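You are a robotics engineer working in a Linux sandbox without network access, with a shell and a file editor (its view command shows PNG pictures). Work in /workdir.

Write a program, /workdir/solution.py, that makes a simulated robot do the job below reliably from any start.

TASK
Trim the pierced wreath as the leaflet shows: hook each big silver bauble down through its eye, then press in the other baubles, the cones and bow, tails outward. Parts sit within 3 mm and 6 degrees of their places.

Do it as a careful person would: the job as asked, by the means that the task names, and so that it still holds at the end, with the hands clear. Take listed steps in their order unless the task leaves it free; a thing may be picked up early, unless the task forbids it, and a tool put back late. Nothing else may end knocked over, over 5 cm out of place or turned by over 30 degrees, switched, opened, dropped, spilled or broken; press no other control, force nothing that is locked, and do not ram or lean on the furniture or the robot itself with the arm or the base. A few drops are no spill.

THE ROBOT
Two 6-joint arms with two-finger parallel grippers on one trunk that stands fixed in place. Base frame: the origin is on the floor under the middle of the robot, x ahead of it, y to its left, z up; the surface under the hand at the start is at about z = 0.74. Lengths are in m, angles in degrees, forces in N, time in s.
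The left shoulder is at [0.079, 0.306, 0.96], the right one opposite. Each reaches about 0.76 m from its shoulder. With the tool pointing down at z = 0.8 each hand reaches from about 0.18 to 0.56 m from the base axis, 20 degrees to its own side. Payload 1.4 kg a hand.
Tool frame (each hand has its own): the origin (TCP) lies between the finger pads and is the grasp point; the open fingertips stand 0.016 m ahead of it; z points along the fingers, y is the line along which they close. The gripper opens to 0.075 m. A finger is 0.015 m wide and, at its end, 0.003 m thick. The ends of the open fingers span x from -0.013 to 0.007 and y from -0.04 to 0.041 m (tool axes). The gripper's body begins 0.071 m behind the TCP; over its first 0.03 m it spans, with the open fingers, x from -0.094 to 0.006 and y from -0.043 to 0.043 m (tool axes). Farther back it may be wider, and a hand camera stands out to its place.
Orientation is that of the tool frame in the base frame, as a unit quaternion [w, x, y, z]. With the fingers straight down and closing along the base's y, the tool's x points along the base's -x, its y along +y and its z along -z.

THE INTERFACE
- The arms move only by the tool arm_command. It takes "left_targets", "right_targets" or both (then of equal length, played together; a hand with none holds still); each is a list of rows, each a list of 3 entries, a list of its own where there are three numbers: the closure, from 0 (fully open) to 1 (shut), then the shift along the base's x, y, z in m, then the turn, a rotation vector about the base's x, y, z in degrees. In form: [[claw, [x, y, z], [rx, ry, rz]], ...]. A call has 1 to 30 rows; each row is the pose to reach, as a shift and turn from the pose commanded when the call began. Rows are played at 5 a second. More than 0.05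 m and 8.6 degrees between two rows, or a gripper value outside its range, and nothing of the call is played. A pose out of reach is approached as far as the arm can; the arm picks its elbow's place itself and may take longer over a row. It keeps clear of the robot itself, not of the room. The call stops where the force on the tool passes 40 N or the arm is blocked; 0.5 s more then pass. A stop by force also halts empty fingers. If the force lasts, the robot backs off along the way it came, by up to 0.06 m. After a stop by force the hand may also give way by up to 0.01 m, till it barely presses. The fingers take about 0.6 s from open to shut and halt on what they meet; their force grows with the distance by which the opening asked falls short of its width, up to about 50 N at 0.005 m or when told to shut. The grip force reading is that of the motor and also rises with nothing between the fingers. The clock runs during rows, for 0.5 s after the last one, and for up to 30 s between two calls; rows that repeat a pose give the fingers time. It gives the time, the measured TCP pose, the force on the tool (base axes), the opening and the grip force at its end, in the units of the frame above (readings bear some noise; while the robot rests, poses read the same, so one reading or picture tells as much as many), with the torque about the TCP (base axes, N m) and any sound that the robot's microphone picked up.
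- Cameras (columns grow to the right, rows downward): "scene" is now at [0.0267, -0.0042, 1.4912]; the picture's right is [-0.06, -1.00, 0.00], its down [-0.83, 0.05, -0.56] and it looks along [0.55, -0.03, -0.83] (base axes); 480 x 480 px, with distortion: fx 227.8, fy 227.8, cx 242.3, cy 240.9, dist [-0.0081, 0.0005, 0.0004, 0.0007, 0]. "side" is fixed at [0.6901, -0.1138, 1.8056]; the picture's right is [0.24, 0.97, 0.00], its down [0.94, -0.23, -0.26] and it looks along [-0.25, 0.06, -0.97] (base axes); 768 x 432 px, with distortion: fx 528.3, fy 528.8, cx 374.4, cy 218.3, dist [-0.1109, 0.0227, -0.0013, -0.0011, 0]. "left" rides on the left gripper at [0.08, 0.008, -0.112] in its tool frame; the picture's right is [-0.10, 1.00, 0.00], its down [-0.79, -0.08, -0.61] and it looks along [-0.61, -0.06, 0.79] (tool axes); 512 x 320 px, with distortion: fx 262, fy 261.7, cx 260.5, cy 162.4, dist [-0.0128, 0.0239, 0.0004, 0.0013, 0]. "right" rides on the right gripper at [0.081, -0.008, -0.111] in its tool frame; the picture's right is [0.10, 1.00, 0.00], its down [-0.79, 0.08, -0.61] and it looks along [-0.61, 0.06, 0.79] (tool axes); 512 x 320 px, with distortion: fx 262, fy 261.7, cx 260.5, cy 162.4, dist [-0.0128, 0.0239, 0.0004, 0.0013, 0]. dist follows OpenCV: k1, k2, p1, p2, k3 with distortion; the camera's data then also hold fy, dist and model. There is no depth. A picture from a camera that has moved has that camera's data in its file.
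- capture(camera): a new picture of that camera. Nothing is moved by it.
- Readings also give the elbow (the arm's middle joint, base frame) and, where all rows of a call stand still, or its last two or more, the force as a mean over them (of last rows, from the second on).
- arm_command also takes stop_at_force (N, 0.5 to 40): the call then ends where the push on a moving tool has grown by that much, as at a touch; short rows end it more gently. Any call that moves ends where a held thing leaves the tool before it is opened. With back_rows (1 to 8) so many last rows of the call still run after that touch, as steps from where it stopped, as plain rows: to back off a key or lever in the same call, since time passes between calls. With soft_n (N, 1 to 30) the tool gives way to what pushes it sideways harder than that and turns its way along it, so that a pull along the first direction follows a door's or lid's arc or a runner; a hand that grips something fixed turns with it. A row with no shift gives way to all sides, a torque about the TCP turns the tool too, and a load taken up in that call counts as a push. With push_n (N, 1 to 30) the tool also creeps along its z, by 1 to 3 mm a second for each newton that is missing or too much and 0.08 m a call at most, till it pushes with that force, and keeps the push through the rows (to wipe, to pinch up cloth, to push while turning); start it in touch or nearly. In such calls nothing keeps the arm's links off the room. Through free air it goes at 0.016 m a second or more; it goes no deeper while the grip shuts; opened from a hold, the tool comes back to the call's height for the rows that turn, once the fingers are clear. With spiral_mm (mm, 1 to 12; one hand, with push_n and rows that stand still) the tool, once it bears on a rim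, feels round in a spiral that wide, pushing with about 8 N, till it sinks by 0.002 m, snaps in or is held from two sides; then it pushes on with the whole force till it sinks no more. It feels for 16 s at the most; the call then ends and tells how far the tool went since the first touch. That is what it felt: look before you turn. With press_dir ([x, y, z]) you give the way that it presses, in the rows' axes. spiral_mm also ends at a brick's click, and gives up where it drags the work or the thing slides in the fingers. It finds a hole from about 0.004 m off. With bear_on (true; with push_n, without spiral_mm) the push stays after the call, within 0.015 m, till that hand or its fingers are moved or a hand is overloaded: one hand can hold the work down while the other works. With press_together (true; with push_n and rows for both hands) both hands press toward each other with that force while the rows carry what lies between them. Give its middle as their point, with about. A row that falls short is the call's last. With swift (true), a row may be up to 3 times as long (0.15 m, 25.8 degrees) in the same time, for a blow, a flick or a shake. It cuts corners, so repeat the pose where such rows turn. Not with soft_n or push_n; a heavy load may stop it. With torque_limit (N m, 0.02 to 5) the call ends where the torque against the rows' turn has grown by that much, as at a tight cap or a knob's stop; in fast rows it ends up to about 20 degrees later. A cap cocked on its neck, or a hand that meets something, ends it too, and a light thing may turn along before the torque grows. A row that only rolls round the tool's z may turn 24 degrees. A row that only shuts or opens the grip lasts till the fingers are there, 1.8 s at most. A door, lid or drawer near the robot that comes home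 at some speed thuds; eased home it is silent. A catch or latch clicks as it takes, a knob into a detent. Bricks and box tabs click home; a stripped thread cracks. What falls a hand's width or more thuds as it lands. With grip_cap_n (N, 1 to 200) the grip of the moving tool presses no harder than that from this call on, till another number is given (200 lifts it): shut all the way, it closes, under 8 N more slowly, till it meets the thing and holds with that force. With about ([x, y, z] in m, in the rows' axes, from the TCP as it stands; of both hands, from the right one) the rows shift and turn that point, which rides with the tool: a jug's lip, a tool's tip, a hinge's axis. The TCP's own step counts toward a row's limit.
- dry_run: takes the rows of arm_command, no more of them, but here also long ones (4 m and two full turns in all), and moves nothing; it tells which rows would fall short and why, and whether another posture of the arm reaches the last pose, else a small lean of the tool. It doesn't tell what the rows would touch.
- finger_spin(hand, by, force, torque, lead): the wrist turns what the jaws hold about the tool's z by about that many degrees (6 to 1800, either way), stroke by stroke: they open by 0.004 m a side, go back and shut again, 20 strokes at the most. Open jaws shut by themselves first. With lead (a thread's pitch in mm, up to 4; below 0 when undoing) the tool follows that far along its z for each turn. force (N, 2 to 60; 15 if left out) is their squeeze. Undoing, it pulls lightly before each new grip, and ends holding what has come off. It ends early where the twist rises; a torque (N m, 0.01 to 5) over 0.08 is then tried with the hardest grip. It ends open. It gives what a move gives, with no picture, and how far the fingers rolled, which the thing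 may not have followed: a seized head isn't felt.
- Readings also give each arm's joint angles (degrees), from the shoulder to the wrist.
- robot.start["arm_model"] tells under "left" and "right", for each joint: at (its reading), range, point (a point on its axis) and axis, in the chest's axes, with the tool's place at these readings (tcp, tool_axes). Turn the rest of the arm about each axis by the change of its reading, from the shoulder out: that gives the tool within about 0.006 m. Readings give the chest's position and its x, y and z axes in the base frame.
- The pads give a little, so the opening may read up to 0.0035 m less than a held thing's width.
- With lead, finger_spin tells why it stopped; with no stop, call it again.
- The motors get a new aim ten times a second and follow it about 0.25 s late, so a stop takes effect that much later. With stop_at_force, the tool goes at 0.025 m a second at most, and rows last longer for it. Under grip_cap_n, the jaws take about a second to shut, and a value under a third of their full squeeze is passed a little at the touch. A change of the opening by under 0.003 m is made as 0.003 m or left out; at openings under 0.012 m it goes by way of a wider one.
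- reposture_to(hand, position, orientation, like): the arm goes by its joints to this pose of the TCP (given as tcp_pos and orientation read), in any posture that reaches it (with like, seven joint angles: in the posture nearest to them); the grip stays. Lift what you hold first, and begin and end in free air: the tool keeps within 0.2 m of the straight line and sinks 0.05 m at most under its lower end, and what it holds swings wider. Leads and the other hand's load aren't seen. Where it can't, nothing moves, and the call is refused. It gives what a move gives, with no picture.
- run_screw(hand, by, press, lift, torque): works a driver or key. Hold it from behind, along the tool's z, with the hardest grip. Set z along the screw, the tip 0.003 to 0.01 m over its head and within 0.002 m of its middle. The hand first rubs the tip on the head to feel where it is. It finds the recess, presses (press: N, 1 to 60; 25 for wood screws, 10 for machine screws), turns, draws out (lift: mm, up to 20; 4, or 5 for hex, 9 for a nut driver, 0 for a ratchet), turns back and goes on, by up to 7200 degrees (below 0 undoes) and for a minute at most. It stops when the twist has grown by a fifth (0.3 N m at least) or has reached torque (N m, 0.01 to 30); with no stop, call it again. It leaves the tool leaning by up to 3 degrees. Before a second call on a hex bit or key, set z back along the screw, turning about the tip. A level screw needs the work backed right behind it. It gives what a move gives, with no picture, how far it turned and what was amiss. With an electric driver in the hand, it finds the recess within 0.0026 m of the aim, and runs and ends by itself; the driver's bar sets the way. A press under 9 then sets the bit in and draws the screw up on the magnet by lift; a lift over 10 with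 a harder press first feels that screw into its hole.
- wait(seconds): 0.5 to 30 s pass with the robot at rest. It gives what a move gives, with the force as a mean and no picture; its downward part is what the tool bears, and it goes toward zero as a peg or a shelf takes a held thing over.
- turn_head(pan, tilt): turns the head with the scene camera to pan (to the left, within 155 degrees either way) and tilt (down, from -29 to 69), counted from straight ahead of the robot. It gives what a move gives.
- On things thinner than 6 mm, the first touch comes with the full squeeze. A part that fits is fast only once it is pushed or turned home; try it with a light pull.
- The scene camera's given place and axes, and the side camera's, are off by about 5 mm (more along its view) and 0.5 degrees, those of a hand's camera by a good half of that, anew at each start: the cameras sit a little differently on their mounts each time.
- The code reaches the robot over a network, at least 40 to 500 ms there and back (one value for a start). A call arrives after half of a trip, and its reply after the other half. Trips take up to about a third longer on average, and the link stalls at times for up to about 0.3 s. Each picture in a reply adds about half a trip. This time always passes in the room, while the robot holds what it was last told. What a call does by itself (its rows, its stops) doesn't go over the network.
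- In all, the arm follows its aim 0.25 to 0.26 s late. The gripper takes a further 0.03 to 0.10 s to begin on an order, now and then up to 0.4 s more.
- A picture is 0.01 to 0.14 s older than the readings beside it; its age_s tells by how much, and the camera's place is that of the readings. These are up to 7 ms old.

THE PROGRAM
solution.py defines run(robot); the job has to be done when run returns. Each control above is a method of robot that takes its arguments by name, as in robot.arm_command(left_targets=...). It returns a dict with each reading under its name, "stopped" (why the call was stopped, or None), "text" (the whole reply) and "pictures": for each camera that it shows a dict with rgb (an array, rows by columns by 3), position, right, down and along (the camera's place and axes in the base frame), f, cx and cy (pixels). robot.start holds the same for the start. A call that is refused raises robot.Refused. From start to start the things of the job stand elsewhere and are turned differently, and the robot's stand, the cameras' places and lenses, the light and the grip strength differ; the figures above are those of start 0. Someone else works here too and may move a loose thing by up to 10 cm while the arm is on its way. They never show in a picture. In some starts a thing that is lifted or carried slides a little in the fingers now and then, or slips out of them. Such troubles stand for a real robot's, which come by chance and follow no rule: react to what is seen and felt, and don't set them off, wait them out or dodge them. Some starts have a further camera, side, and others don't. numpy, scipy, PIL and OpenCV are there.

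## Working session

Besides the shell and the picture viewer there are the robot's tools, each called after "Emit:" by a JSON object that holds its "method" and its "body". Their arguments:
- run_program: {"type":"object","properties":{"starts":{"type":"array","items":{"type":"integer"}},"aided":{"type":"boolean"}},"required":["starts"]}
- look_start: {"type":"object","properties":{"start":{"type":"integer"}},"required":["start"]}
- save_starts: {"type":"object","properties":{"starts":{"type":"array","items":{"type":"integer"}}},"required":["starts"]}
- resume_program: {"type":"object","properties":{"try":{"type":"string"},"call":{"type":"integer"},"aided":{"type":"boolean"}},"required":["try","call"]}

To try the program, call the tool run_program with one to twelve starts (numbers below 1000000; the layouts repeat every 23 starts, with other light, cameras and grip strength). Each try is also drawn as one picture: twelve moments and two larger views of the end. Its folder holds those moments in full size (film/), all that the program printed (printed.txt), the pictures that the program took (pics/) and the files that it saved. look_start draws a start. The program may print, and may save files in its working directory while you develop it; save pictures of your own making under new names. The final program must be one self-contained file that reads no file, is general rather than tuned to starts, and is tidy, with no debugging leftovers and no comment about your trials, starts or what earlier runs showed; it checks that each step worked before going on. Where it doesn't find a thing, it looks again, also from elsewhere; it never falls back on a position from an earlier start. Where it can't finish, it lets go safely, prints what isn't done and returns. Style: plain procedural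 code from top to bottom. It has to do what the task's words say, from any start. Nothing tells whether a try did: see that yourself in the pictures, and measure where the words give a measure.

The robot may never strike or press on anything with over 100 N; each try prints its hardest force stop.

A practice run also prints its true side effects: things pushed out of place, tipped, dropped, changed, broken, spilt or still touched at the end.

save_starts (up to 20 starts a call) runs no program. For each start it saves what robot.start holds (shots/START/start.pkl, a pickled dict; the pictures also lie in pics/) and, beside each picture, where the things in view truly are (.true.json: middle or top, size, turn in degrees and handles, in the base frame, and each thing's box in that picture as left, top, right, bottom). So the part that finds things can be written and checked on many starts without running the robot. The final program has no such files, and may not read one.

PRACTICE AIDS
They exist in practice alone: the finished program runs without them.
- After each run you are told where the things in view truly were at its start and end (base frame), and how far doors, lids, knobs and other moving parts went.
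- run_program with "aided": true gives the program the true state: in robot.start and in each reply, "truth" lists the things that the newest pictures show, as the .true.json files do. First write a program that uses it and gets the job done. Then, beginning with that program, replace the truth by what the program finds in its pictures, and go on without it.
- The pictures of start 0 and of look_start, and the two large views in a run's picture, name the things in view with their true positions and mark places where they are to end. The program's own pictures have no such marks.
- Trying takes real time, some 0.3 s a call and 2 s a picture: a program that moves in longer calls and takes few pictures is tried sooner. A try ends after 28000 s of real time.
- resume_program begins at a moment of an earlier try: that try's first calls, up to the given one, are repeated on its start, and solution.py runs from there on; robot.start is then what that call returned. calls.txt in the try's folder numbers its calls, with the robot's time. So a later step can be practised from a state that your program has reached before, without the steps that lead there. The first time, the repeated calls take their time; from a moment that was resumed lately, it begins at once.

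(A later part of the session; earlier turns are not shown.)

```bash
cd /workdir && cat steps.py | head -30; python3 lg.py 050_start39 780 835 | cut -c1-220; echo ------; python3 lg.py 050_start44 1670 1730 | cut -c1-220
```

```text
import sys,re,glob
# one line per start: per step a letter for its outcome
K=[('no way to bring','W'),('blocked (hand','B'),('blocked','b'),('wreath is not where','L'),('not gripped','G'),('not where it was','?'),('left the tool','D'),('force on','F'),('does not go in','I'),('has moved','m'),('not made out','l')]
for f in sorted(glob.glob(f'/workdir/runs/{sys.argv[1]}*/log.txt'),key=lambda f:int(re.search(r'start(\d+)',f).group(1))):
    out=[];cur=None;last=None
    for l in open(f):
        m=re.match(r'STEP place (\d+) n (\d+) t (\d+)',l)
        if m:
            if cur is not None: out.append(cur or '.')
            cur=''
            if m.group(1)!=last: out.append(f' {m.group(1)}@{m.group(2)}:'); last=m.group(1)
        elif cur is not None and not l.startswith((' ','Not done','VERD')): cur=cur or next((c for k,c in K if k in l),'x')
        elif cur is not None and l.startswith('   raked'): cur=cur or 'r'
    print(re.search(r'start(\d+)',f).group(1),''.join(out)+(cur or '.'))
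S 11 n 785 t 1808
 examine gold [491.4 -402.9 759.9] z [0.47 -0.74 0.48] [130 26] [144 37] proof 37 T489,-395,758/146/61
 off [176.8 -481.6 -28.5 51.6 32.9 -0] False False
 plan cost 2.6 edges 21920 legs [(R,42,14,1.3),(put,0,48,1.3)]
 before the grip [-0.9 0.6 -0.1 0.1 -0 -0.1] [71 12] [73 14]
 at grip [0.3 0.1 -1.1 -0.2 -0.8 -0.3] n=803 gap 50.5 [snap]
 closed on 41.8 n=804 gap 40.4 [snap]
   ~gold 489,-395,758/146/61>315,79,811/-121/1 n806
 in hand [0.6 0.1 -0.2 -0.8 -1.9 0] [25 35] [57 38] proof 66 doubt [0.7 1] T483,4,784/112/0
   ~gold 315,79,811/-121/1>316,81,799/-121/1 n811
 above [0.4 -0.1 0.3 -1.1 0.7 -0.1] n=811 gap 40.4
   ~gold 316,81,799/-121/1>316,81,793/-121/1 n814
 sunk [-0.1 -0.9 1.7 -1.2 0.7 -0.1] stays 1.3 n=814 gap 40.4
   ~gold 316,81,793/-121/1>316,81,786/-121/1 n815
 bears 2 [-0.4 -1.5 -0.5 -1.1 0.6 -0.1] n=816 gap 40.4
the right arm stopped: row 3 (row 3: the arm would meet the robots body; short by 0.018 m and 3 degrees)
S 11 n 821 t 1884
S 11 n 826 t 1893
 examine gold [314.4 79.7 790.3] z [-0.01 -0.02 1] [98 0] [154 0] proof 0 T316,82,786/-121/0
 examine gold [314.8 79 791] z [-0.01 -0.03 1] [168 0] [234 0] proof 0 T316,82,786/-121/0
 off [0.2 0.3 1.5 0 -0 -0] True True
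S 12 n 833 t 1911
 examine cone [296 -398 753.1] z [0.99 -0.14 0.02] [75 54] [126 61] proof 100 T292,-392,753/81/90
 off [-172.1 -437.6 -31.7 12.8 88.2 -0] False False
 plan cost 0 edges 101335 legs
 no plan at start 0 at goal 34290
 plan cost 0 edges 103200 legs
 no plan at start 0 at goal 34567
 strokes right 1000 305 58 best 0.029
 stroke right gain 0.029 0.147 tilt 20 [71.9 -35 0] to [66.7 -32.5 0 66.5 -32.4 0 66.8 -32.5 0] grip cost 4 [1.1 1 1]
 before the grip [0.2 0.5 0.1 0.1 0.8 -1] [41 29] [76 29]
 at grip [-0.5 0.3 0.3 0.2 0.3 -0.2] n=842 gap 0
   ~cone 292,-392,753/81/90>342,-404,755/121/108 n846
 raked [0.1 0 0.6] n=846 gap 0
------
S 7 n 1676 t 3819
 examine red [451.4 -329.4 786.2] z [0.05 0.02 1] [132 0] [147 0] proof 0 T455,-328,782/-91/0
 examine red [451.4 -329.4 786.4] z [0.05 0.03 1] [203 0] [217 0] proof 0 T455,-328,782/-91/0
 off [24.2 -204 -3.1 0 0 0] False False
 plan cost 2 edges 24187 legs [(R,41,6,1.0),(put,0,6,1.0)]
 before the grip [2.2 -0.6 0.1 -0 -0 0] [74 0] [80 0]
 at grip [0.8 -0.2 0.4 0 -1.3 0.2] n=1692 gap 49.3
 closed on 40.6 n=1693 gap 40.5
   ~red 455,-328,782/-91/0>424,-127,811/29/1 n1695
 in hand [-0.3 0.2 -1 0.5 -1.3 -0.8] [58 12] [68 13] proof 13 doubt [0.7 1.5] T472,-479,758/160/58
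no free way for the left arm
the left arm stopped: row 8 (row 8: the arm cant take that pose from this posture; short by 0.011 m and 2 degrees)
 in hand [-0.3 0.4 -0.8 0.8 1.5 -0] [65 22] [74 23] proof 37 doubt [0.6 1] T472,-479,758/160/58
   ~red 424,-127,811/29/1>431,-124,799/29/2 n1712
 above [0.2 0.3 0.8 -0.3 -0.1 -0] n=1713 gap 40.5
   ~red 431,-124,799/29/2>429,-127,794/28/2 n1715
 sunk [0.2 0.5 2 -0.3 -0.2 -0] stays 1 n=1716 gap 40.5
   ~red 429,-127,794/28/2>430,-126,786/28/2 n1717
 bears 2 [-0.8 -0.7 -0.5 -0.3 -0.4 0.1] n=1718 gap 40.5
 press 8 n=1719 gap 40.5
 press 14 n=1720 gap 40.5
   ~red 430,-126,786/28/2>430,-125,784/28/2 n1721
 press 20 n=1721 gap 40.5 [snap]
 left at [0.7 0.6 -1.1 0.3 0.5 -0.1]
S 8 n 1727 t 3944
 examine red [474.8 -482.4 762.4] z [0.79 -0.28 0.55] [115 53] [146 58] proof 95 T472,-479,758/160/58
 off [46.5 -482.2 -28.5 18.8 53.4 -0] False False
 plan cost 2.3 edges 20949 legs [(R,41,8,1.0),(put,0,57,1.3)]
 before the grip [-0.2 0.2 -0 -0 0.1 0.1] [60 23] [72 23]
 at grip [-0.1 0.1 0.7 -0 -0.2 -0.1] n=1740 gap 49.5 [snap]
 closed on 40.6 n=1741 gap 40.5 [snap]
   ~red 472,-479,758/160/58>427,-1,811/-161/1 n1746
 in hand [0.2 -0.2 -2.5 -3.9 -0.3 -0.2] [31 39] [44 41] proof 60 doubt [0.3 0.9] T430,-125,784/28/0
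   ~red 427,-1,811/-161/1>432,3,801/-161/1 n1753
 above [-0.1 -0.3 -0.7 -0.1 0.8 -0.5] n=1755 gap 40.5
   ~red 432,3,801/-161/1>430,1,793/-161/1 n1757
 sunk [0.9 0.4 2.7 0.1 0.5 -0.5] stays 0.3 n=1757 gap 40.5
   ~red 430,1,793/-161/1>430,0,786/-161/1 n1758
 bears 2 [0.5 0.2 -0.2 0.1 0.4 -0.4] n=1759 gap 40.5
 press 8 n=1760 gap 40.5
 press 14 n=1761 gap 40.5
   ~red 430,0,786/-161/1>430,0,784/-162/0 n1762
 press 20 n=1762 gap 40.5 [snap]
 left at [-1.6 0.5 -1.2 0.6 -0 -0.2]
```

```bash
cd /workdir && python3 lg.py 050_start44 170 420 | cut -c1-200 | head -70
```

```text
S 0 n 179 t 410
 examine silver [752.5 -196.7 794.8] z [-0.02 -0.01 1] [44 19 28] [63 33 45] proof 13 T546,260,786/-149/114
 examine silver [752.9 -196.8 794.3] z [0 -0 1] [70 26 33] [92 47 64] proof 7 T546,260,786/-149/114
 examine silver [754.1 -194.9 789.6] z [-0.09 0.02 1] [53 33 62] [85 62 93] proof 25 T546,260,786/-149/114
 examine silver [754.4 -195.3 788.9] z [-0.08 0.03 1] [46 31 48] [66 65 92] proof 5 T546,260,786/-149/114
 examine silver [752.8 -195.9 791.2] z [-0.15 0.01 0.99] [78 39 53] [101 66 91] proof 15 T546,260,786/-149/114
 off [290.8 -35 -0.3 10.3 -4.6 -142.5] False False
 plan cost 0 edges 103159 legs
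 no plan at start 0 at goal 599
 plan cost 0 edges 98405 legs
 no plan at start 0 at goal 624
 strokes right 585 16 1 best 0.001
 stroke right gain 0.001 0.001 tilt 64 [-10.6 -28.1 0] to [-3.6 -18.6 0 -0.7 -16.3 0 -6.7 -20 0] grip cost 4 [4 4 4]
 before the grip [0.2 0.8 0.1 0.3 -0.1 -0.6] [11 12 14] [29 17 21]
 at grip [-0.1 0 -0.7 0.1 0.7 0.6] n=207 gap 0
 raked [-0.9 0.2 -0.6] n=209 gap 0
S 0 n 212 t 483
 examine silver [753.9 -194.9 790.4] z [-0.01 -0.01 1] [31 16 36] [49 32 46] proof 20 T546,260,786/-149/114
 examine silver [754 -196 791] z [-0.05 -0.01 1] [54 22 49] [81 48 69] proof 19 T546,260,786/-149/114
 examine silver [754.2 -196.6 791.8] z [-0.07 -0 1] [60 43 59] [108 66 90] proof 21 T546,260,786/-149/114
 examine silver [753.5 -193.5 790.1] z [0.92 -0.06 -0.39] [60 9 50] [115 31 58] proof 27 T546,260,786/-149/114
 examine silver [753.6 -192.7 788.7] z [-0.44 -0.48 0.76] [54 5 54] [101 23 60] proof 37 T546,260,786/-149/114
 off [291.6 -31.8 -2.8 -37.4 -46.6 161.2] False False
 plan cost 0 edges 98854 legs
 no plan at start 0 at goal 587
 plan cost 0 edges 99843 legs
 no plan at start 0 at goal 590
 strokes right 467 4 0 best -0.008
 stroke right gain -0.008 -0.008 tilt 55 [0.6 -20 0] to [0.4 -13.5 0 0.4 -13 0 0.4 -13.9 0] grip cost 4 [4 4 4]
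 before the grip [0 0 0 0 0 0] [0 0 0] [0 0 0]
 at grip [0.4 0.3 -0.1 0.1 -1.2 0.2] n=236 gap 0
 raked [-0.3 -2.4 -0.2] n=237 gap 0
S 0 n 240 t 550
 examine silver [752 -191.4 790.2] z [0.96 0.15 -0.23] [33 14 38] [57 24 43] proof 40 T546,260,786/-149/114
 examine silver [753.7 -191.6 788.5] z [-0.02 0.03 1] [46 13 55] [76 38 66] proof 46 T546,260,786/-149/114
 examine silver [753.5 -191.6 788.6] z [-0.02 0.03 1] [59 19 69] [105 49 88] proof 63 T546,260,786/-149/114
 examine silver [752.8 -191 790] z [0.92 -0.1 -0.37] [63 23 70] [94 48 88] proof 79 T546,260,786/-149/114
 off [290.8 -30.2 -1.4 -38 -39.2 163.4] False False
 plan cost 0 edges 102161 legs
 no plan at start 0 at goal 599
 plan cost 0 edges 99732 legs
 no plan at start 0 at goal 580
 strokes right 492 6 0 best -0.002
 stroke right gain -0.002 -0.002 tilt 53 [-4.5 -19.5 0] to [-1.1 -13.1 0 -0.1 -11.7 0 -2.3 -14.2 0] grip cost 4 [4 4 4]
 before the grip [1.1 0.1 0.2 0.1 0 0] [11 5 17] [18 9 22]
 at grip [0.3 0.1 0.5 -0.6 1.6 0] n=269 gap 0
 raked [0.2 -1 1] n=270 gap 0
S 0 n 273 t 629
 examine silver [753.6 -195.9 788.1] z [-0 -0 1] [37 15 31] [50 34 44] proof 16 T546,260,786/-149/114
 examine silver [754.3 -196 787.3] z [0.01 -0.01 1] [48 24 36] [69 48 65] proof 8 T546,260,786/-149/114
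 examine silver [752.9 -195.1 789.5] z [0.01 0.02 1] [57 37 60] [88 67 88] proof 26 T546,260,786/-149/114
 examine silver [746.8 -183.4 790.7] z [-0.54 0.82 0.2] [85 30 65] [174 56 87] proof 23 T546,260,786/-149/114
 examine silver [747.9 -183.1 790.5] z [0.94 -0.27 0.23] [75 30 54] [158 48 83] proof 10 T546,260,786/-149/114
 off [285.9 -22.2 -0.9 -16.9 77.5 -47.6] False False
 plan cost 0 edges 80310 legs
 no plan at start 0 at goal 526
 plan cost 0 edges 83316 legs
 no plan at start 0 at goal 577
 strokes right 715 27 2 best 0.049
 stroke right gain 0.049 0.080 tilt 60 [-13.7 -89 0] to [-12.6 -81.6 0 -12.5 -81.2 0 -12.6 -81.9 0] grip cost 4 [4 4 1.7]
 before the grip [1.4 -0.5 0.2 -0.5 0.1 0.4] [11 11 6] [35 18 15]
 at grip [0 -0.8 0.2 -0.2 -0.2 -0.3] n=304 gap 0
 raked [-0.1 0.6 -0.6] n=308 gap 0
S 0 n 311 t 712
 examine silver [733 -243.5 767.9] z [0.14 0.9 -0.41] [32 5 24] [74 11 30] proof 18 T546,260,786/-149/114
 examine silver [734.4 -243.8 768.1] z [-0.11 -0.9 -0.42] [41 5 34] [108 15 48] proof 21 T546,260,786/-149/114
 examine silver [732.5 -242.3 771.1] z [-0.21 -0.96 -0.21] [35 2 17] [99 9 17] proof 19 T546,260,786/-149/114
 examine silver [732.8 -242.6 771.3] z [-0.25 -0.95 -0.2] [63 6 14] [139 8 23] proof 7 T546,260,786/-149/114
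 examine silver [758 -198.4 790.8] z [-0.13 0.19 0.97] [25 11 28] [34 26 48] proof 15 T546,260,786/-149/114
 examine silver [755.2 -170.3 769.2] z [0.05 -0 1] [5 1 21] [11 1 27] proof 9 T546,260,786/-149/114
```

```bash
cd /workdir && cat src/f_find.py; python3 lg.py 050_start44 0 180 | cut -c1-200 | head -40
```

```text
# ---------------------------------------------------------------- finding the parts

def blob_rays(shape, view):
    """Rays through the spots in a picture that look most like the shape."""
    likeness = cue(view, shape.materials[0])
    size = shape.core * view.focal[0] / (view.pose[2, 3] - TABLE) * 0.45
    blobs = cv2.GaussianBlur(likeness, (0, 0), size) - 0.8 * cv2.GaussianBlur(likeness, (0, 0), 2 * size)
    peaks = np.argwhere((blobs == cv2.dilate(blobs, np.ones((9, 9)))) & (blobs > 0.06))
    peaks = peaks[np.argsort(-blobs[tuple(peaks.T)])[:8]]
    return rays(view, peaks[:, ::-1]) if len(peaks) else np.zeros((0, 3))


def likely_centres(shape, views):
    """Distinct points over the table at which the views agree on a blob like the shape, and their votes."""
    heights, centres = TABLE + shape.core / 2 + np.arange(0, 0.065, 0.004), []
    for view in views:
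        sight = blob_rays(shape, view)
        sight = sight[sight[:, 2] < -0.3]
        centres += list((view.pose[:3, 3] + sight * (heights[:, None, None] - view.pose[2, 3]) / sight[:, 2:]).reshape(-1, 3))
    centres = np.array(centres).reshape(-1, 3)
    centres = centres[(np.abs(centres - world.wreath[:3, 3]) < [0.36, 0.58, 1]).all(1)]
    above = np.minimum(distance_to_room(centres, [], 0.1), centres[:, 2] - TABLE)
    centres = centres[(above > shape.core / 3 - 0.004) & (above < 0.04)]
    merit, chosen = votes(shape, views, centres), []
    for i in np.argsort(-merit):
        if merit[i] > 0.08 and (norm(centres[chosen, :2] - centres[i, :2]) > shape.core + 0.012).all():
            chosen.append(i)
    return centres[chosen], merit[chosen]


def best_views(views, centre, count=4):
    """The nearest views that show a point."""
    views = [view for view in views if seen(view, centre[None])[0]
             and unhidden(view.pose[:3, 3], centre[None] + 0.01 * UP)[0]]
    return sorted(views, key=lambda view: norm(view.pose[:3, 3] - centre))[:count]


def new_part(kind, T):
    return Record(kind=kind, shape=SHAPES[kind], pose=T, holder=None, in_hand=None, views=[], place=None, presses=0,
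                  snapped=False, doubted=False, failures=0, strokes=0)


def part_at(place):
    return next((part for part in world.parts if part.place == place), None)


def share_met(fit):
    """How much of a part's outline was found where the fit has it."""
    return fit.met.sum() / (fit.expected.sum() + 20)


def missing(kind):
    return sum(place == kind for place, _ in PLACES) - sum(part.kind == kind for part in world.parts)


def is_new(part):
    return all(norm(part.pose[:3, 3] - other.pose[:3, 3]) > 0.4 * (part.shape.core + other.shape.core) + 0.008
               for other in world.parts if other is not part and not other.holder)


def find_parts(views):
    """Add the missing parts that the views show clearly; gives those that they only hint at, likeliest first."""
    doubtful = []
    for kind in ("red", "gold", "bow", "silver", "cone", "hook"):
        found = []
        for centre, vote in zip(*likely_centres(SHAPES[kind], views)) if missing(kind) else ():
            part = new_part(kind, pose(centre))
            if len(found) < missing(kind) + 4 and is_new(part) and (near := best_views(views, centre)):
                fit = search_part(part, near, centre)
                part.pose = fit.pose
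                found.append((share_met(fit) + vote / 2, part))
        for merit, part in sorted(found, key=lambda pair: -pair[0]):
            print("  candidate", kind, part.pose[:3, 3] * 1e3, "%.2f" % merit, missing(kind), is_new(part))  #D
            if missing(kind) and is_new(part):
                (world.parts if merit > CLEAR.get(kind, 0.9) else doubtful).append(part)
    return doubtful


CLEAR = {"silver": 1.02, "hook": 0.85}


def look_closely(part):
    """A picture of a part from near by, and from a new side from which its stem, legs or eye show well."""
    shape, choices = part.shape, []
    marks = carry(part.pose, np.vstack([np.linspace(shape.root, shape.marks[0], 4), shape.marks[1:]])) + 2 * MM * UP
    points = np.vstack([marks, part.pose[:3, 3] + 0.004 * UP])
    centre = (points[-1] + marks.mean(0)) / 2
    own, others = placed(part.pose, shape.spheres[shape.spheres[:, 3] > 0.01]), part_spheres(part)
    for arm in world.arms.values():
        q, cameras = standpoints(arm, centre, 0.12 + 2 * shape.core, 0.4, 55 * DEG)
        eyes = cameras[:, :3, 3]
        shown = (sample(arm.view.free, project(arm.view, points, cameras)) > 0.99) * (0.6 + 0.4 * plain_behind(eyes, points))
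        shown[:, :-1] *= np.array([in_sight(mark, eyes, own) for mark in marks]).T
        merit = -norm(eyes - centre) / 0.05 - 1.5 * is_parked(arm)
        if part.views:
            earlier = unit(np.array([view.pose[:3, 3] for view in part.views]) - centre)
            merit += 4 * np.minimum(norm(unit(eyes - centre)[:, None] - earlier).min(1), 0.6)
        best = safe_ones(arm, q, merit + 7 * shown.mean(1), 100)
        shown = [(shown[i] * unhidden(eyes[i], points, others)).mean() for i in best]
        if len(best):
            choices.append((arm, q[best], merit[best] + 7 * np.array(shown)))
    for arm, q, merit in sorted(choices, key=lambda choice: -choice[2].max()):
        try:
            make_way(arm, q[merit.argmax()])
            part.views = part.views[-3:] + [look_from_best(arm, q, merit)]
        except Trouble as trouble:
            print(trouble)
            continue
        if is_on_wreath(part.pose):
            register(part.views[-1])
        return
    raise Trouble(f"the {part.kind} part cannot be looked at")


def settled(shape, T):
    """A fitted pose laid exactly on the table or a board, where it nearly is so, and the right way up."""
    if shape.kind == "hook" and abs(T[2, 1]) > np.cos(12 * DEG):
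        T = nudged(T, np.r_[0, 0, 0, np.cross(T[:3, 1] * np.sign(T[2, 1]), UP)])
    if shape.kind == "silver":
        T = max(T, T @ EYE @ turn(2, np.pi) @ inverse(EYE), key=lambda alike: alike[2, 2])
    spheres = placed(T, shape.spheres)
    gap = (spheres[:, 2] - spheres[:, 3]).min() - support(T[None, :3, 3])[0][0]
    return shifted(T, -gap * UP) if abs(gap) < 2.5 * MM else T


def examine(part):
    """Look at a part till its pose is certain; tells whether it is there at all."""
    shape, known, part.views = part.shape, part.pose, []
    look_closely(part)
    for count in range(2, 7):
        look_closely(part)
        fit = search_part(part, part.views, part.pose[:3, 3], [known] + [part.pose] * (part.pose is not known))
        proof = proof_of(shape, fit)
        print("  examine", part.kind, fit.pose[:3, 3] * 1e3, "z", fit.pose[:3, 2], fit.met, fit.expected, "proof %.0f" % proof, dev_truth(part))  #D
        if share_met(fit) < 0.45:
            if count > 2:
                dev_mark("lost", part, fit.pose)  #D
                return False
            continue
        foreseen = norm(carry(fit.pose, shape.marks[:1]) - carry(part.pose, shape.marks[:1]))[0] < 6 * MM
        part.pose = settled(shape, fit.pose)
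        if part.kind in ("red", "gold") and proof < 8 and fit.pose[2, 3] > BOARD_TOP + 0.015 and count > 2:
            part.pose = pose(fit.pose[:3, 3])
            break
        if part.kind == "cone" and share_met(fit) > 0.55 and fit.pose[2, 2] > 0.95 and not fit.expected[1]:
            break
        if share_met(fit) > 0.6 and proof > (9 if foreseen else 18) and fit.met[1:].sum() > 0.5 * fit.expected[1:].sum():
            break
    return share_met(fit) >= 0.45


def check_neighbours(part):
    """Make sure in the close pictures of a part that the loose parts around it are still where they were."""
    for other in list(world.parts):
        if other is not part and other.place is None and not other.holder and norm(other.pose[:3, 3] - part.pose[:3, 3]) < 0.15:
            fit = fit_part(other, part.views, other.pose, spring(0.002, 0.05), (5, 3, 2))
            if len(fit.matches) > 1 and share_met(fit) > 0.6:
                other.pose = fit.pose
            elif fit.expected.sum() > 100 and share_met(fit) < 0.25:
                print("  neighbour gone", other.kind, other.pose[:3, 3], fit.met, fit.expected)  #D
                forget(other)
    find_parts(part.views)


def adopt_parts(views, most):
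    """Add the missing parts that the views show, with a close look at some of those that they only hint at."""
    for part in find_parts(views)[:most]:
        if missing(part.kind) and is_new(part) and examine(part) and is_new(part):
            world.parts.append(part)


def forget(part):
    world.parts = [other for other in world.parts if other is not part]


def search_table(arms):
    """Survey the table on the given arms' sides, find the boards and then all parts that are missing."""
    views, world.floor = [], TABLE + 0.08
    try:
        for arm in world.arms.values():
            park(arm)
        overview = look()
        for arm in arms:
            own = survey(arm)
            find_board(arm.name, [overview] + own)
            views += own
            park(arm)
    finally:
        world.floor = TABLE
    adopt_parts(views, 12)


def check_boards(views):
    """Make sure that the boards show where they are thought to be, or else find them anew."""
    for name in BOARDS:
        edges = np.concatenate([board_edges(name, view) for view in views])
        if (~edges).sum() > 0.15 * len(edges) + 4 and not world.boards_sure:
            print("  board edges", len(edges), edges.sum())  #D
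            world.boards_sure = True
            search_table([world.arms[name]])
            raise Trouble(f"the {name} board was not where it had been")
 examine silver [752 -198.5 792.3] z [-0.05 -0.01 1] [50 13 31] [62 33 46] proof 11 T546,260,786/-149/114
 examine silver [751.7 -198.3 792.9] z [-0.06 -0.02 1] [63 21 51] [93 49 67] proof 21 T546,260,786/-149/114
 examine silver [751.6 -198.2 793.4] z [-0.06 -0.03 1] [81 28 60] [120 64 88] proof 19 T546,260,786/-149/114
 examine silver [751.3 -197.1 794.2] z [-0.06 -0.04 1] [110 23 55] [141 61 86] proof 9 T546,260,786/-149/114
 examine silver [751.8 -196.4 794.2] z [-0.08 -0.01 1] [89 24 56] [121 58 86] proof 11 T546,260,786/-149/114
 examine hook [346.6 150.3 743.5] z [0.54 -0.84 0.02] [69 31 14] [102 32 17] proof 63 T340,162,744/34/90
 examine hook [435.3 142.6 743.6] z [1 -0.04 -0] [53 30 15] [85 30 16] proof 41 T422,143,744/88/90
S 0 n 179 t 410
 examine silver [752.5 -196.7 794.8] z [-0.02 -0.01 1] [44 19 28] [63 33 45] proof 13 T546,260,786/-149/114
 examine silver [752.9 -196.8 794.3] z [0 -0 1] [70 26 33] [92 47 64] proof 7 T546,260,786/-149/114
 examine silver [754.1 -194.9 789.6] z [-0.09 0.02 1] [53 33 62] [85 62 93] proof 25 T546,260,786/-149/114
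 examine silver [754.4 -195.3 788.9] z [-0.08 0.03 1] [46 31 48] [66 65 92] proof 5 T546,260,786/-149/114
 examine silver [752.8 -195.9 791.2] z [-0.15 0.01 0.99] [78 39 53] [101 66 91] proof 15 T546,260,786/-149/114
 off [290.8 -35 -0.3 10.3 -4.6 -142.5] False False
 plan cost 0 edges 103159 legs
 no plan at start 0 at goal 599
 plan cost 0 edges 98405 legs
 no plan at start 0 at goal 624
 strokes right 585 16 1 best 0.001
 stroke right gain 0.001 0.001 tilt 64 [-10.6 -28.1 0] to [-3.6 -18.6 0 -0.7 -16.3 0 -6.7 -20 0] grip cost 4 [4 4 4]
 before the grip [0.2 0.8 0.1 0.3 -0.1 -0.6] [11 12 14] [29 17 21]
 at grip [-0.1 0 -0.7 0.1 0.7 0.6] n=207 gap 0
 raked [-0.9 0.2 -0.6] n=209 gap 0
```

```bash
cd /workdir && cat src/c_room.py; cat pics.py; ls runs/050_start44 | grep -v ck_ | head -8
```

```text
# ---------------------------------------------------------------- the table

LEAFLET_LEAN = 29 * DEG
LEAFLET_SIZE = np.array([0.155, 0.212])
BOARD_TOP = 0.7675
BOARDS = {"left": ([-0.035, 0.29], np.array([0.1205, 0.0705])), "right": ([-0.012, -0.295], np.array([0.1505, 0.0705]))}
SURROUNDINGS = {"wall": ([0.21, -1, 0], [0.5, 1, 0.8]), "back": ([0.05, -0.56, 0], [0.3, -0.36, 0.125]),
                "right end": ([-0.17, -0.9, 0], [0.3, -0.57, 0.33]), "left end": ([-0.32, 0.48, 0], [0.3, 0.8, 0.08])}
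DIMPLES = np.array([[-0.075, 0.025], [0, 0.025], [0.075, 0.025]])


def rectangle(size, count):
    """Points along the sides of a rectangle with the half sizes size, and their outward normals."""
    normals = np.repeat([[1, 0, 0], [-1, 0, 0], [0, 1, 0], [0, -1, 0]], count, 0)
    along = np.tile(np.linspace(-0.95, 0.95, count), 4)[:, None]
    return (normals + along * np.cross(UP, normals)) * [*size, 0], normals


def fit_plate(views, centre, lean, size, span, cell):
    """Shift and turn a light rectangle about the vertical till its outline has the most contrast."""
    edge, normals = rectangle(size, 16 if span > 0.02 else 40)
    outline = carry(lean, np.vstack([edge + side * normals * (cell + 0.5 * MM) for side in (-1, 1)]))
    steps = np.arange(-span, span + cell / 2, cell)
    shifts = np.array(list(itertools.product(steps, steps, [0])))
    lights = [np.dstack([np.log(view.rgb.sum(-1)), view.free]) for view in views]
    best = (-np.inf, centre)
    for angle in steps[::2] / 0.35:
        T = centre @ turn(2, angle)
        merit = -(norm(shifts) + abs(angle) * 0.1) / span
        for view, light in zip(views, lights):
            inside, outside = np.split(sample(light, project(view, carry(T, outline) + shifts[:, None])), 2, 1)
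            shown = np.minimum(inside[..., 1], outside[..., 1]) > 0.99
            merit += (np.clip(inside[..., 0] - outside[..., 0], -0.1, 0.3) * shown).sum(1)
        best = max(best, (merit.max(), shifted(T, shifts[merit.argmax()])), key=lambda pair: pair[0])
    return best[1]


def find_leaflet(view):
    """The leaflet leans back behind the wreath; the space behind it and beyond the work's two ends is kept clear of too."""
    lean = turn(1, LEAFLET_LEAN - np.pi / 2) @ pose([LEAFLET_SIZE[0], 0, 0])
    foot = pose([world.wreath[0, 3] + 0.21, world.wreath[1, 3], TABLE])
    foot = fit_plate([view], foot, lean, LEAFLET_SIZE, 0.08, 0.005)
    world.boxes["leaflet"] = (foot @ lean @ pose([0, 0, -0.06]), np.r_[LEAFLET_SIZE + 0.008, 0.068])
    for name, (low, high) in SURROUNDINGS.items():
        world.boxes[name] = (pose(foot[:3, 3] + np.add(low, high) / 2), np.subtract(high, low) / 2)


def find_board(name, views):
    """Find the perforated board on one side of the wreath, in ever finer searches."""
    beside, size = BOARDS[name]
    top = shifted(world.boxes[name][0], 0.03 * UP) if name in world.boxes else pose([*world.wreath[:2, 3] + beside, BOARD_TOP])
    for span, cell in ((0.11 if name in world.boxes else 0.08, 0.005), (0.012, 0.002), (0.004, 0.001)):
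        top = fit_plate(views, top, np.eye(4), size, span, cell)
    world.boxes[name] = (shifted(top, -0.03 * UP), np.r_[size + 0.0005, 0.03])


def board_edges(name, view):
    """For each point on the edges of a board that a view should show from near by, whether an edge is there."""
    edge, normals = rectangle(BOARDS[name][1], 40)
    across = carry(world.boxes[name][0], edge[:, None] + normals[:, None] * np.arange(-5, 6)[:, None] * MM + 0.03 * UP)
    eye, middle = view.pose[:3, 3], across[:, 5]
    shown = seen(view, across[:, 0]) & seen(view, across[:, -1]) & (norm(middle - eye) < 0.33)
    shown &= unhidden(eye, middle + 2 * MM * UP, part_spheres())
    light = sample(np.log(view.rgb.sum(-1)), project(view, across))
    return (np.abs(light[:, 2:] - light[:, :-2]).max(1) > 0.04)[shown]


def survey(arm):
    """Pictures that show each spot on the arm's side of the table at least twice."""
    side, middle = np.sign(arm.shoulder[1]), world.wreath[:3, 3]
    spots = np.array([[middle[0] + x, middle[1] + side * y, TABLE] for x in np.arange(-0.23, 0.33, 0.03)
                      for y in np.arange(-0.03, 0.54, 0.03)])
    spots = spots[(distance_to_wreath(spots) > 0) & (distance_to_box(spots, world.boxes["leaflet"]) > 0)]
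    wanted, views = np.full(len(spots), 2.0), []
    while len(views) < 10 and (wanted > 0).mean() > 0.04:
        targets = spots[random.choice(len(spots), 4000, p=(wanted + 0.01) / (wanted + 0.01).sum())]
        q, cameras = (column[:200] for column in standpoints(arm, targets, 0.27, 0.42, 50 * DEG))
        merit = np.array([np.minimum(shown_well(arm.view, spots, camera), wanted).sum() for camera in cameras])
        views.append(look_from_best(arm, q, 6 * merit / merit.max(), 0.02))
        wanted = np.maximum(wanted - shown_well(views[-1], spots, views[-1].pose), 0)
    return views


def shown_well(view, spots, camera):
    sight = camera[:3, 3] - spots
    passing = spots + sight * ((TRUNK[0][2, 3] - TABLE) / sight[:, 2:])
    return (seen(view, spots, camera) & (norm(sight) < 0.48) & (unit(sight)[:, 2] > 0.6)
            & (distance_to_box(passing, TRUNK) > 0.01)) * 1.0
# pics.py RUN call call ... : montage of the pictures taken at (or next after) these calls
import sys,glob,cv2,os,numpy as np
d='/workdir/runs/'+sys.argv[1]; L=open(d+'/calls.txt').read().splitlines()
caps=[int(l.split()[0]) for l in L if l.split()[-1]=='capture']
fs=sorted(glob.glob(d+'/pics/*.png'),key=lambda f:int(os.path.basename(f).split('_')[0]))
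fs=[f for f in fs if not os.path.basename(f).startswith('000_')]
caps=caps[len(caps)-len(fs):] if len(caps)>=len(fs) else caps; fs=fs[len(fs)-len(caps):]
lo,hi=int(sys.argv[2]),int(sys.argv[3]); ims=[]
for c,f in zip(caps,fs):
    if lo<=c<=hi:
        im=cv2.imread(f); im=cv2.resize(im,(512,320)) if im.shape[:2]!=(320,512) else im
        im=(255*(im/255)**.8).astype(np.uint8); cv2.putText(im,'%d %s'%(c,os.path.basename(f)),(3,14),0,.5,(0,255,255),1,cv2.LINE_AA); ims.append(im)
while len(ims)%3: ims.append(ims[0]*0)
cv2.imwrite('/workdir/v/b.png',np.vstack([np.hstack(ims[i:i+3]) for i in range(0,len(ims),3)]))
calls.txt
d_0196_seen_silver.pkl
d_0225_seen_silver.pkl
d_0252_seen_silver.pkl
d_0289_seen_silver.pkl
d_0319_lost_silver.pkl
d_0325_lost_silver.pkl
d_0361_seen_silver.pkl
```

```bash
cd /workdir && grep -h "candidate silver" runs/050_start44/log.txt | head; echo; for d in runs/050_start* runs/046_start*; do echo $d $(grep "candidate silver" $d/log.txt | head -5 | awk '{print $(NF-2)}'); done; python3 pics.py 050_start44 135 200
```

```text
  candidate silver [473.29 252.58 790.11] 1.06 3 True
  candidate silver [397.21 252.47 788.78] 1.05 2 True
  candidate silver [ 753.08 -197.01  794.22] 0.97 1 True
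  candidate silver [748.27 -54.81 791.86] 0.95 1 True
  candidate silver [729.35  -6.2  767.31] 0.75 1 True
  candidate silver [ 731.56 -119.72  766.04] 0.73 1 True
  candidate silver [ 729.18 -245.88  766.42] 0.68 1 True
  candidate silver [ 731.89 -242.56  769.07] 0.70 1 True
  candidate silver [ 754.53 -166.14  768.03] 0.57 1 True
  candidate silver [ 738.37 -184.19  791.36] 0.51 1 True

runs/050_start35 1.08 1.08 1.06 0.77 0.66
runs/050_start36 1.23 1.18 1.07 0.89 0.83
runs/050_start37 1.17 1.10 1.01 0.65 0.65
runs/050_start38 1.12 1.07 1.05 0.80 0.69
runs/050_start39 1.20 1.13 1.10 0.79 0.74
runs/050_start40 1.21 1.17 1.08 0.65 0.62
runs/050_start41 1.21 1.09 1.08 0.79 0.77
runs/050_start42 1.14 1.13 1.02 0.67 0.66
runs/050_start43 1.21 1.15 1.14 0.76 0.66
runs/050_start44 1.06 1.05 0.97 0.95 0.75
runs/050_start45 1.15 1.07 0.88 0.75 0.69
runs/050_start46 1.26 1.24 1.16 0.72 0.69
runs/046_start23 1.20 1.17 1.17 0.69 0.67
runs/046_start24 1.13 1.10 0.98 0.67 0.63
runs/046_start25 1.21 1.20 1.11 0.71 0.65
runs/046_start26 1.11 0.89 0.82 0.70 0.69
runs/046_start27 1.11 1.04 0.76 0.75 0.63
runs/046_start28 1.12 1.08 0.97 0.70 0.64
runs/046_start29 1.13 1.08 0.83 0.77 0.71
runs/046_start30 1.23 1.20 1.20 0.77 0.70
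runs/046_start31 1.07 1.07 1.04 0.77 0.75
runs/046_start32 1.28 1.15 1.13 0.85 0.76
runs/046_start33 1.25 1.17 1.12 0.69 0.68
runs/046_start34 1.19 1.13 1.09 0.72 0.71
```

View /workdir/v/b.png

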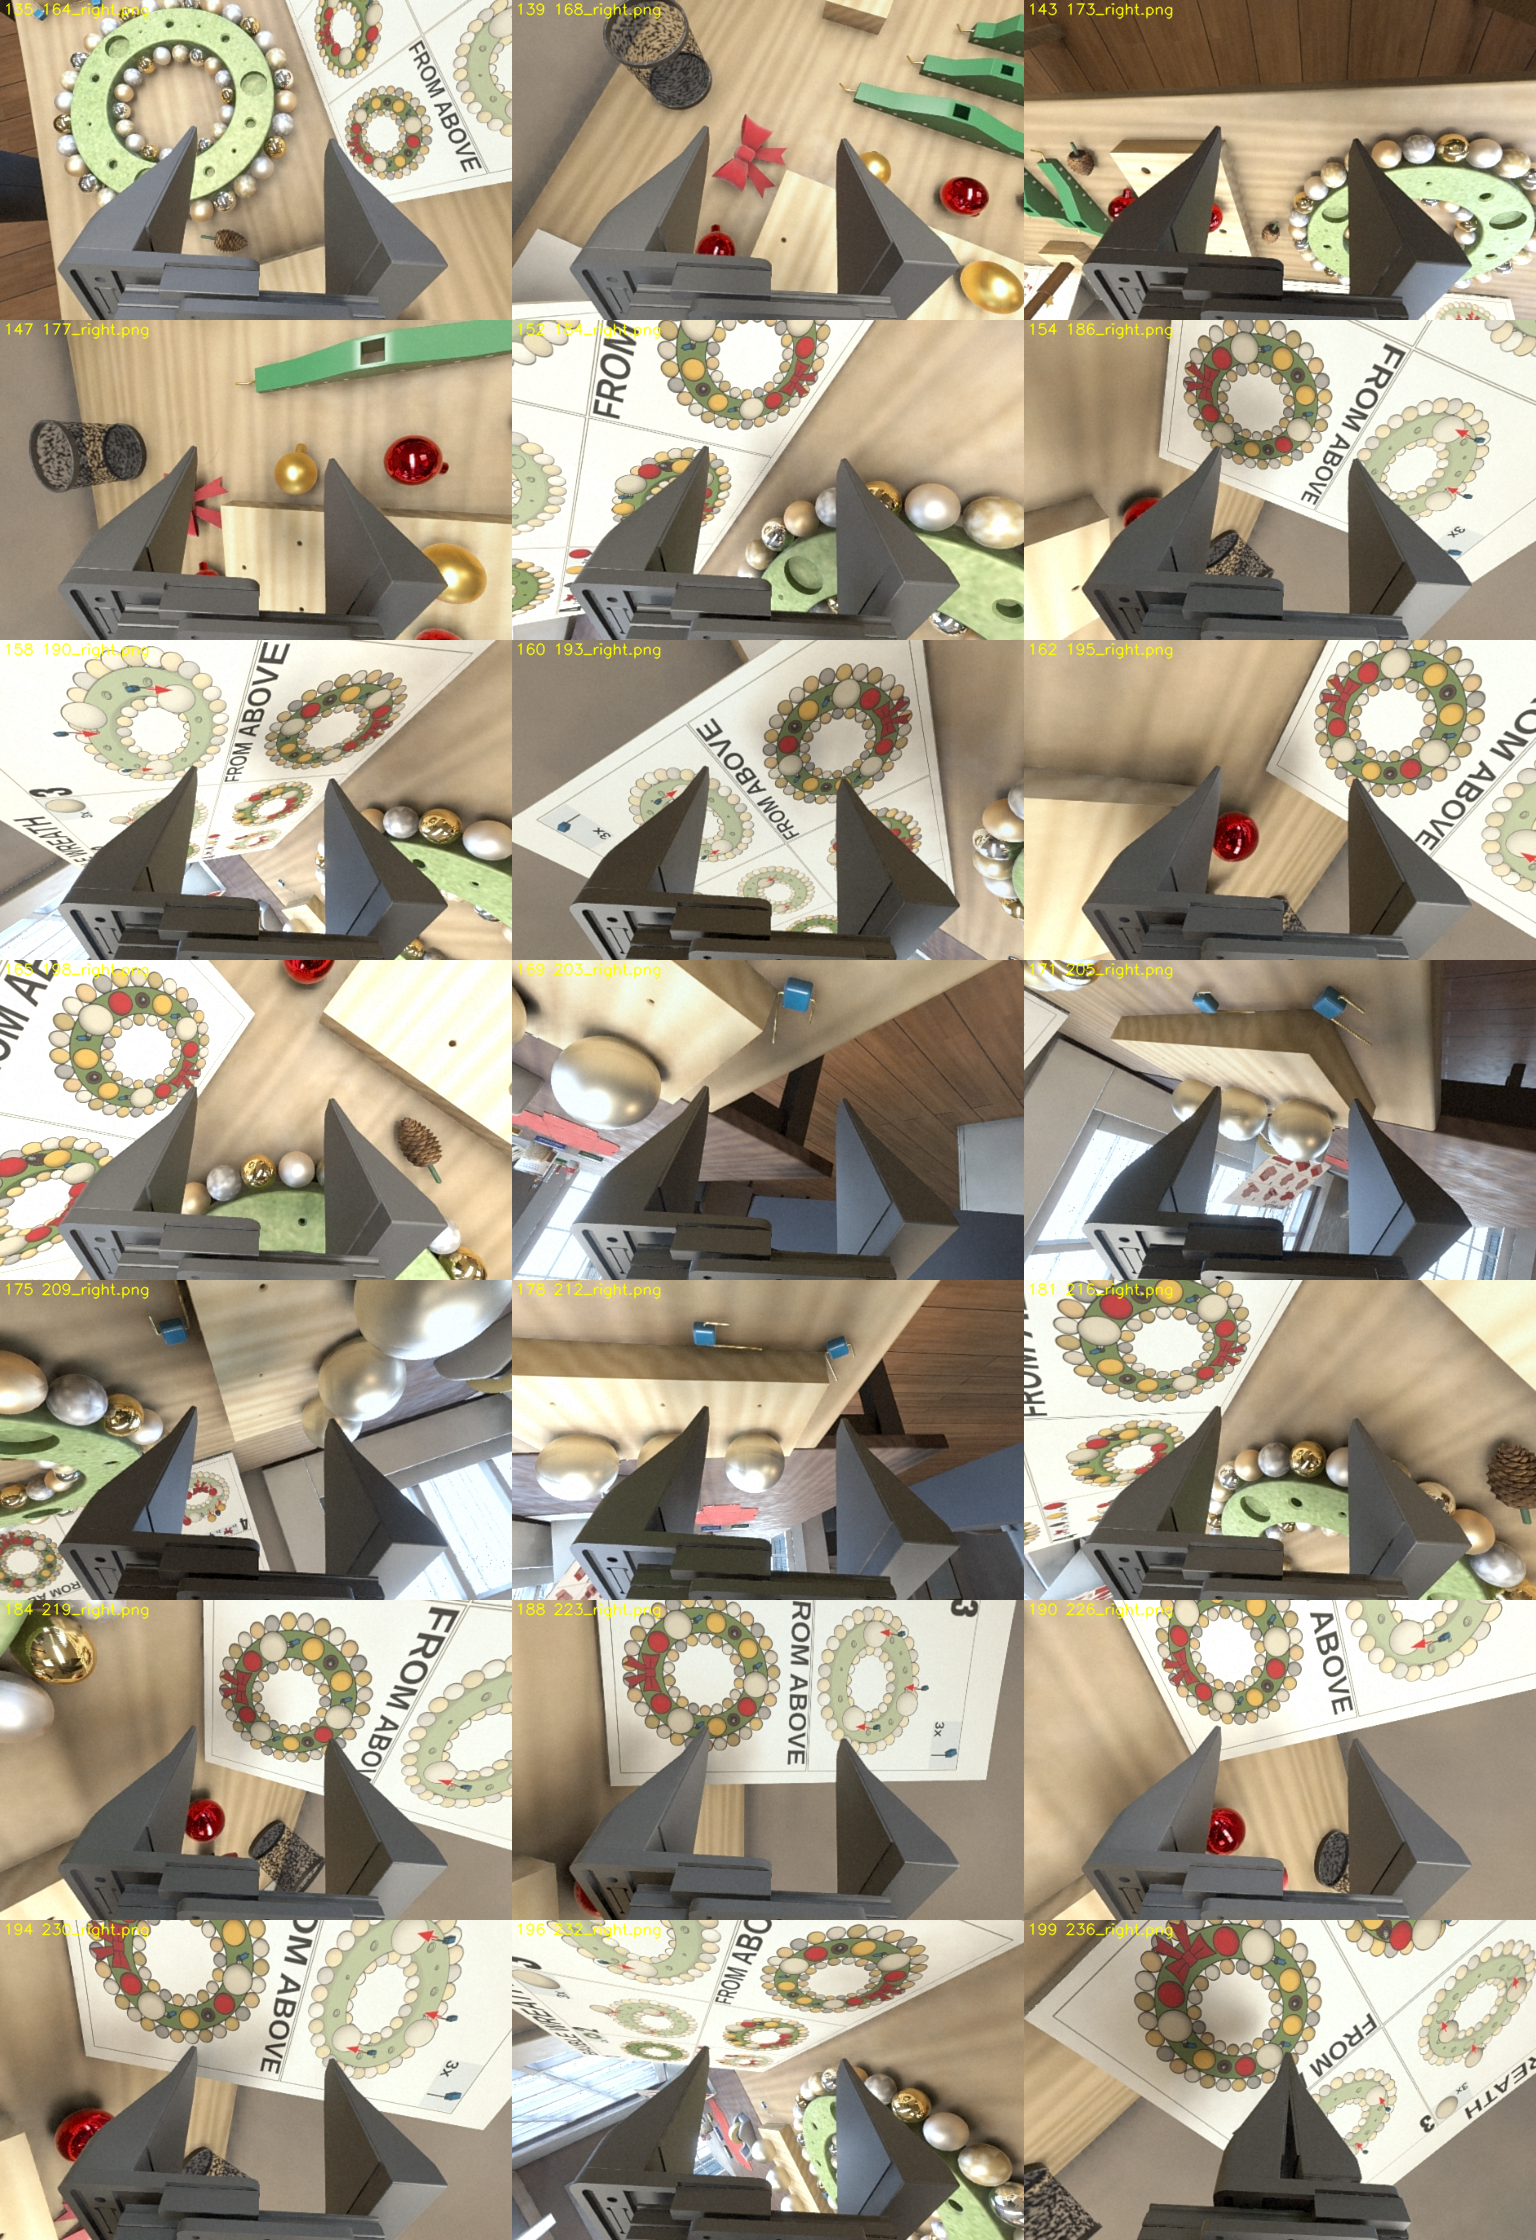

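```bash
cd /workdir && sed -n '/^def distance_to_box/,/^def part_spheres/p' src/a_base.py | head -80; sed -n '/^def buried/,$p' src/e_fit.py; grep -n "^def " src/a_base.py | tr '\n' ' ' | cut -c1-3000
```

```text
def distance_to_box(points, box):
    outside = np.abs((points - box[0][:3, 3]) @ box[0][:3, :3]) - box[1]
    return norm(np.maximum(outside, 0)) + np.minimum(outside.max(-1), 0)


def distance_to_wreath(points):
    radius = norm(points[..., :2] - world.wreath[:2, 3])
    side, above = np.abs(radius - 0.115) - 0.039, points[..., 2] - WREATH_TOP + 0.013
    return np.hypot(np.maximum(side, 0), np.maximum(above, 0)) - 0.013


def distance_to_room(points, parts, far=0.03):
    """How far points are from the fixed things, the wreath and the spheres of the given parts, up to far."""
    distance, columns = np.full(len(points), far), np.ascontiguousarray(points.T)
    things = [(T[:3, 3], np.abs(T[:3, :3]) @ half, partial(distance_to_box, box=(T, half)))
              for T, half in (*BODY, *world.boxes.values())]
    things += [(spheres[0, :3], (np.abs(spheres[:, :3] - spheres[0, :3]) + spheres[:, 3:]).max(0),
                partial(distance_to_spheres, spheres=spheres)) for spheres in parts]
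    if world.wreath is not None:
        things.append((world.wreath[:3, 3], np.array([0.17, 0.17, 0.001]) + UP * 0.015, distance_to_wreath))
    for centre, half, measure in things:
        near = np.flatnonzero(np.abs(columns[1] - centre[1]) < half[1] + far)
        for axis in (2, 0):
            near = near[np.abs(columns[axis, near] - centre[axis]) < half[axis] + far]
        if len(near):
            distance[near] = np.minimum(distance[near], measure(points[near]))
    return distance


def distance_to_arm(points, arm):
    body = arm_spheres(arm, arm.q, arm.gap, load_spheres(arm))
    return distance_to_spheres(points, body[(body[:, 3] > 0.005) | (np.arange(len(body)) % 5 == 0)] + [0, 0, 0, 0.025])


def margins(spheres, arm):
    """How far each set of an arm's spheres keeps from the floor set for it, and from the room and the other arm."""
    points = spheres[..., :3].reshape(-1, 3)
    around = np.minimum(distance_to_room(points, part_spheres(), 0.1), distance_to_arm(points, other_arm(arm)))
    return (np.reshape([points[:, 2] - world.floor, around], (2,) + spheres.shape[:-1]) - spheres[..., 3]).min(-1)


def load_spheres(arm):
    held = [placed(part.in_hand, part.shape.spheres) for part in world.parts if part.holder is arm]
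    return held[0] if held else None


def room_at(arm, q):
    return margins(arm_spheres(arm, q, arm.gap, load_spheres(arm)), arm)


# ---------------------------------------------------------------- moving

def take_readings(reply):
    """Joint angles from the joint and tool readings together, which is finer than either."""
    for arm in world.arms.values():
        side = np.sign(arm.shoulder[1])
        read = np.array(reply[arm.name + "_joint angles"]) * DEG
        q = np.array([-side * read[0], read[1], read[3], read[4], side * (read[5] - np.pi / 2), side * read[6]])
        w, x, y, z = reply[arm.name + "_orientation"]
        tool = pose(reply[arm.name + "_tcp_pos"], Rotation.from_quat([x, y, z, w]).as_matrix())
        weights = np.repeat([1 / (0.1 * MM), 1 / (0.05 * DEG)], 3)
        A = np.vstack([jacobian(arm, q, tool[:3, 3]) * weights[:, None], np.eye(6) / (0.04 * DEG)])
        misfit = np.r_[difference(tool, forward(arm, q)) * weights, np.zeros(6)]
        q = q + np.linalg.lstsq(A, misfit, rcond=None)[0]
        if arm.q is None:
            arm.q = arm.aim = q
        pushed = (arm.aim - q - arm.lag_bias) / (friction_lag(arm, q, 1) - arm.lag_bias)
        arm.q, arm.lean = q, np.clip(np.where(UNLOADED, arm.lean + (q - arm.q) / BACKLASH, pushed), -1, 1)
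        arm.gap, arm.grip_force = reply[arm.name + "_finger_gap"], reply[arm.name + "_grasp_force"]
        arm.force = np.array(reply[arm.name + "_wrist_force"])
    world.heard += " " + str(reply.get("heard", ""))


def friction_lag(arm, q, way):
    """How far the aim has to lead each joint for it to slide in the given way (+1 or -1)."""
    load = np.abs(weight_torque(arm, q))
    band = ([0.2, 0.55, 0.35, 0.45, 0.6, 0.6] + load * [0, 0.1, 0.1, 0.25, 0.2, 0]) * DEG
    return arm.lag_bias + way * band * arm.lag_scale


def buried(shape, T):
    """How many of a shape's spheres lie deep in the table, or inside the wreath but in none of its holes."""
    local = carry(inverse(world.wreath) @ T, shape.spheres[:, :3])
    bores, angles = np.array([(BORES[kind], angle * DEG) for kind, angle in PLACES]).T
    in_hole = (norm((local[:, None] - polar(HOLE_CIRCLE, angles))[..., :2]) < bores + 3 * MM).any(1)
    in_wreath = (local[:, 2] < -3 * MM) & (np.abs(norm(local[:, :2]) - HOLE_CIRCLE) < 0.022) & ~in_hole
    return (in_wreath | (local[:, 2] - shape.spheres[:, 3] < TABLE - WREATH_TOP - 4 * MM)).sum()


def laid_flat(hook, views, T):
    """The fit of a hook that lies flat on the table or a board, and looks much as it does at the pose T."""
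    sight = T[:3, 3] - np.mean([view.pose[:3, 3] for view in views], 0)
    rise = support(T[None, :3, 3])[0][0] + 3.95 * MM - T[2, 3]
    T = nudged(T, np.r_[sight * rise / sight[2], np.cross(T[:3, 1] * np.sign(T[2, 1]), UP)])
    return fit_part(hook, views, T, spring([5 * MM, 5 * MM, 0.5 * MM], [DEG, DEG, 0.1]), (5, 3, 2, 2))


def fit_any_way(part, views, centre, hints):
    shape, loose = part.shape, partial(fit_part, part, views, stiffness=spring(0.005, 0.2), reaches=(5, 3, 2))
    starts = likely_poses(shape, views, centre, 0 if shape.radius else shape.core / 4)
    favoured = [fit_part(part, views, T, spring(0.003, 0.05), (5, 3, 2, 2)) for T in hints]
    fits = [loose(T) for T in [pose(centre, T[:3, :3]) for T in hints] + list(starts)]
    if shape.kind == "silver":
        level = pose(centre) @ turn(2, np.arange(72) * 5 * DEG)
        merits = probe_merit(shape, views, level)
        peaks = [i for i in np.argsort(-merits) if merits[i] == np.roll(merits, 2 - i)[:5].max()]
        favoured += [loose(T, stiffness=spring(0.005, [2 * DEG, 2 * DEG, 0.1])) for T in level[peaks[:4]]]
    if shape.kind == "hook":
        fits += [loose(pose(centre) @ turn(2, spin * DEG) @ lie) for spin in (0, 30, 60) for lie in (turn(0, 90 * DEG), np.eye(4))]
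        bead = max(fits, key=lambda fit: fit.met[0] - 0.4 * fit.expected[0]).pose
        fits += [loose(bead @ turn(1, quarter * DEG) @ turn(2, flip * DEG)) for quarter in (0, 90, 180, 270) for flip in (0, 180)]
        if abs((best := max(fits + favoured, key=partial(merit_of, shape)).pose)[2, 1]) > 0.8:
            favoured.append(laid_flat(part, views, best))
    credits = [7] * len(hints) + [4] * (len(favoured) - len(hints)) + [0] * len(fits)
    fits = favoured + fits
    return fits[np.argmax([merit_of(shape, fit) - 7 * buried(shape, fit.pose) + credit for fit, credit in zip(fits, credits)])]
36:def pose(position=(0, 0, 0), rotation=np.eye(3)): 43:def turn(axis, angle): 52:def rotation(vector): 57:def inverse(T): 62:def nudged(T, step): 68:def difference(A, B): 75:def shifted(T, shift): 79:def carry(T, points): 83:def dot(a, b): 87:def norm(v): 91:def unit(v): 95:def heading(v): 99:def any_angles(count): 103:def downward(count, slant): 109:def polar(radius, angle, z=0.0): 136:def chain(arm, q): 145:def forward(arm, q): 149:def backward(arm, T): 167:def joint_axes(frames): 171:def jacobian(arm, q, point): 178:def weight_torque(arm, q): 186:def joint_error(arm, q, lean, errors): 192:def foot_error(arm, errors): 197:def true_tool(arm, q, lean=0.0, errors=None): 203:def mount(arm, errors=None): 207:def joints_for(arm, T, lean=0.0): 213:def joint_room(q, limits=LIMITS): 238:def hand_spheres(gap): 245:def placed(T, spheres): 250:def link_spheres(arm, q): 255:def arm_spheres(arm, q, gap, load=None): 260:def part_spheres(but=None): 265:def distance_to_spheres(points, spheres): 274:def distance_to_box(points, box): 279:def distance_to_wreath(points): 285:def distance_to_room(points, parts, far=0.03): 303:def distance_to_arm(points, arm): 308:def margins(spheres, arm): 315:def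 load_spheres(arm): 320:def room_at(arm, q): 326:def take_readings(reply): 347:def friction_lag(arm, q, way): 354:def tool_of(arm): 358:def anchor(): 372:def play(arm, aims, **options): 390:def ramp(arm, start, end, pace=1.0): 397:def follow(arm, waypoints): 414:def joint_distance(a, b): 418:def detours(arm, goal): 429:def explore(start, goal, is_free): 445:def route(arm, goal): 473:def travel(arm, goal): 480:def set_fingers(arm, gap, **options): 485:def other_arm(arm): 489:def is_parked(arm): 493:def park(arm): 498:def make_way(arm, goal): 505:def start_arms(): 
```

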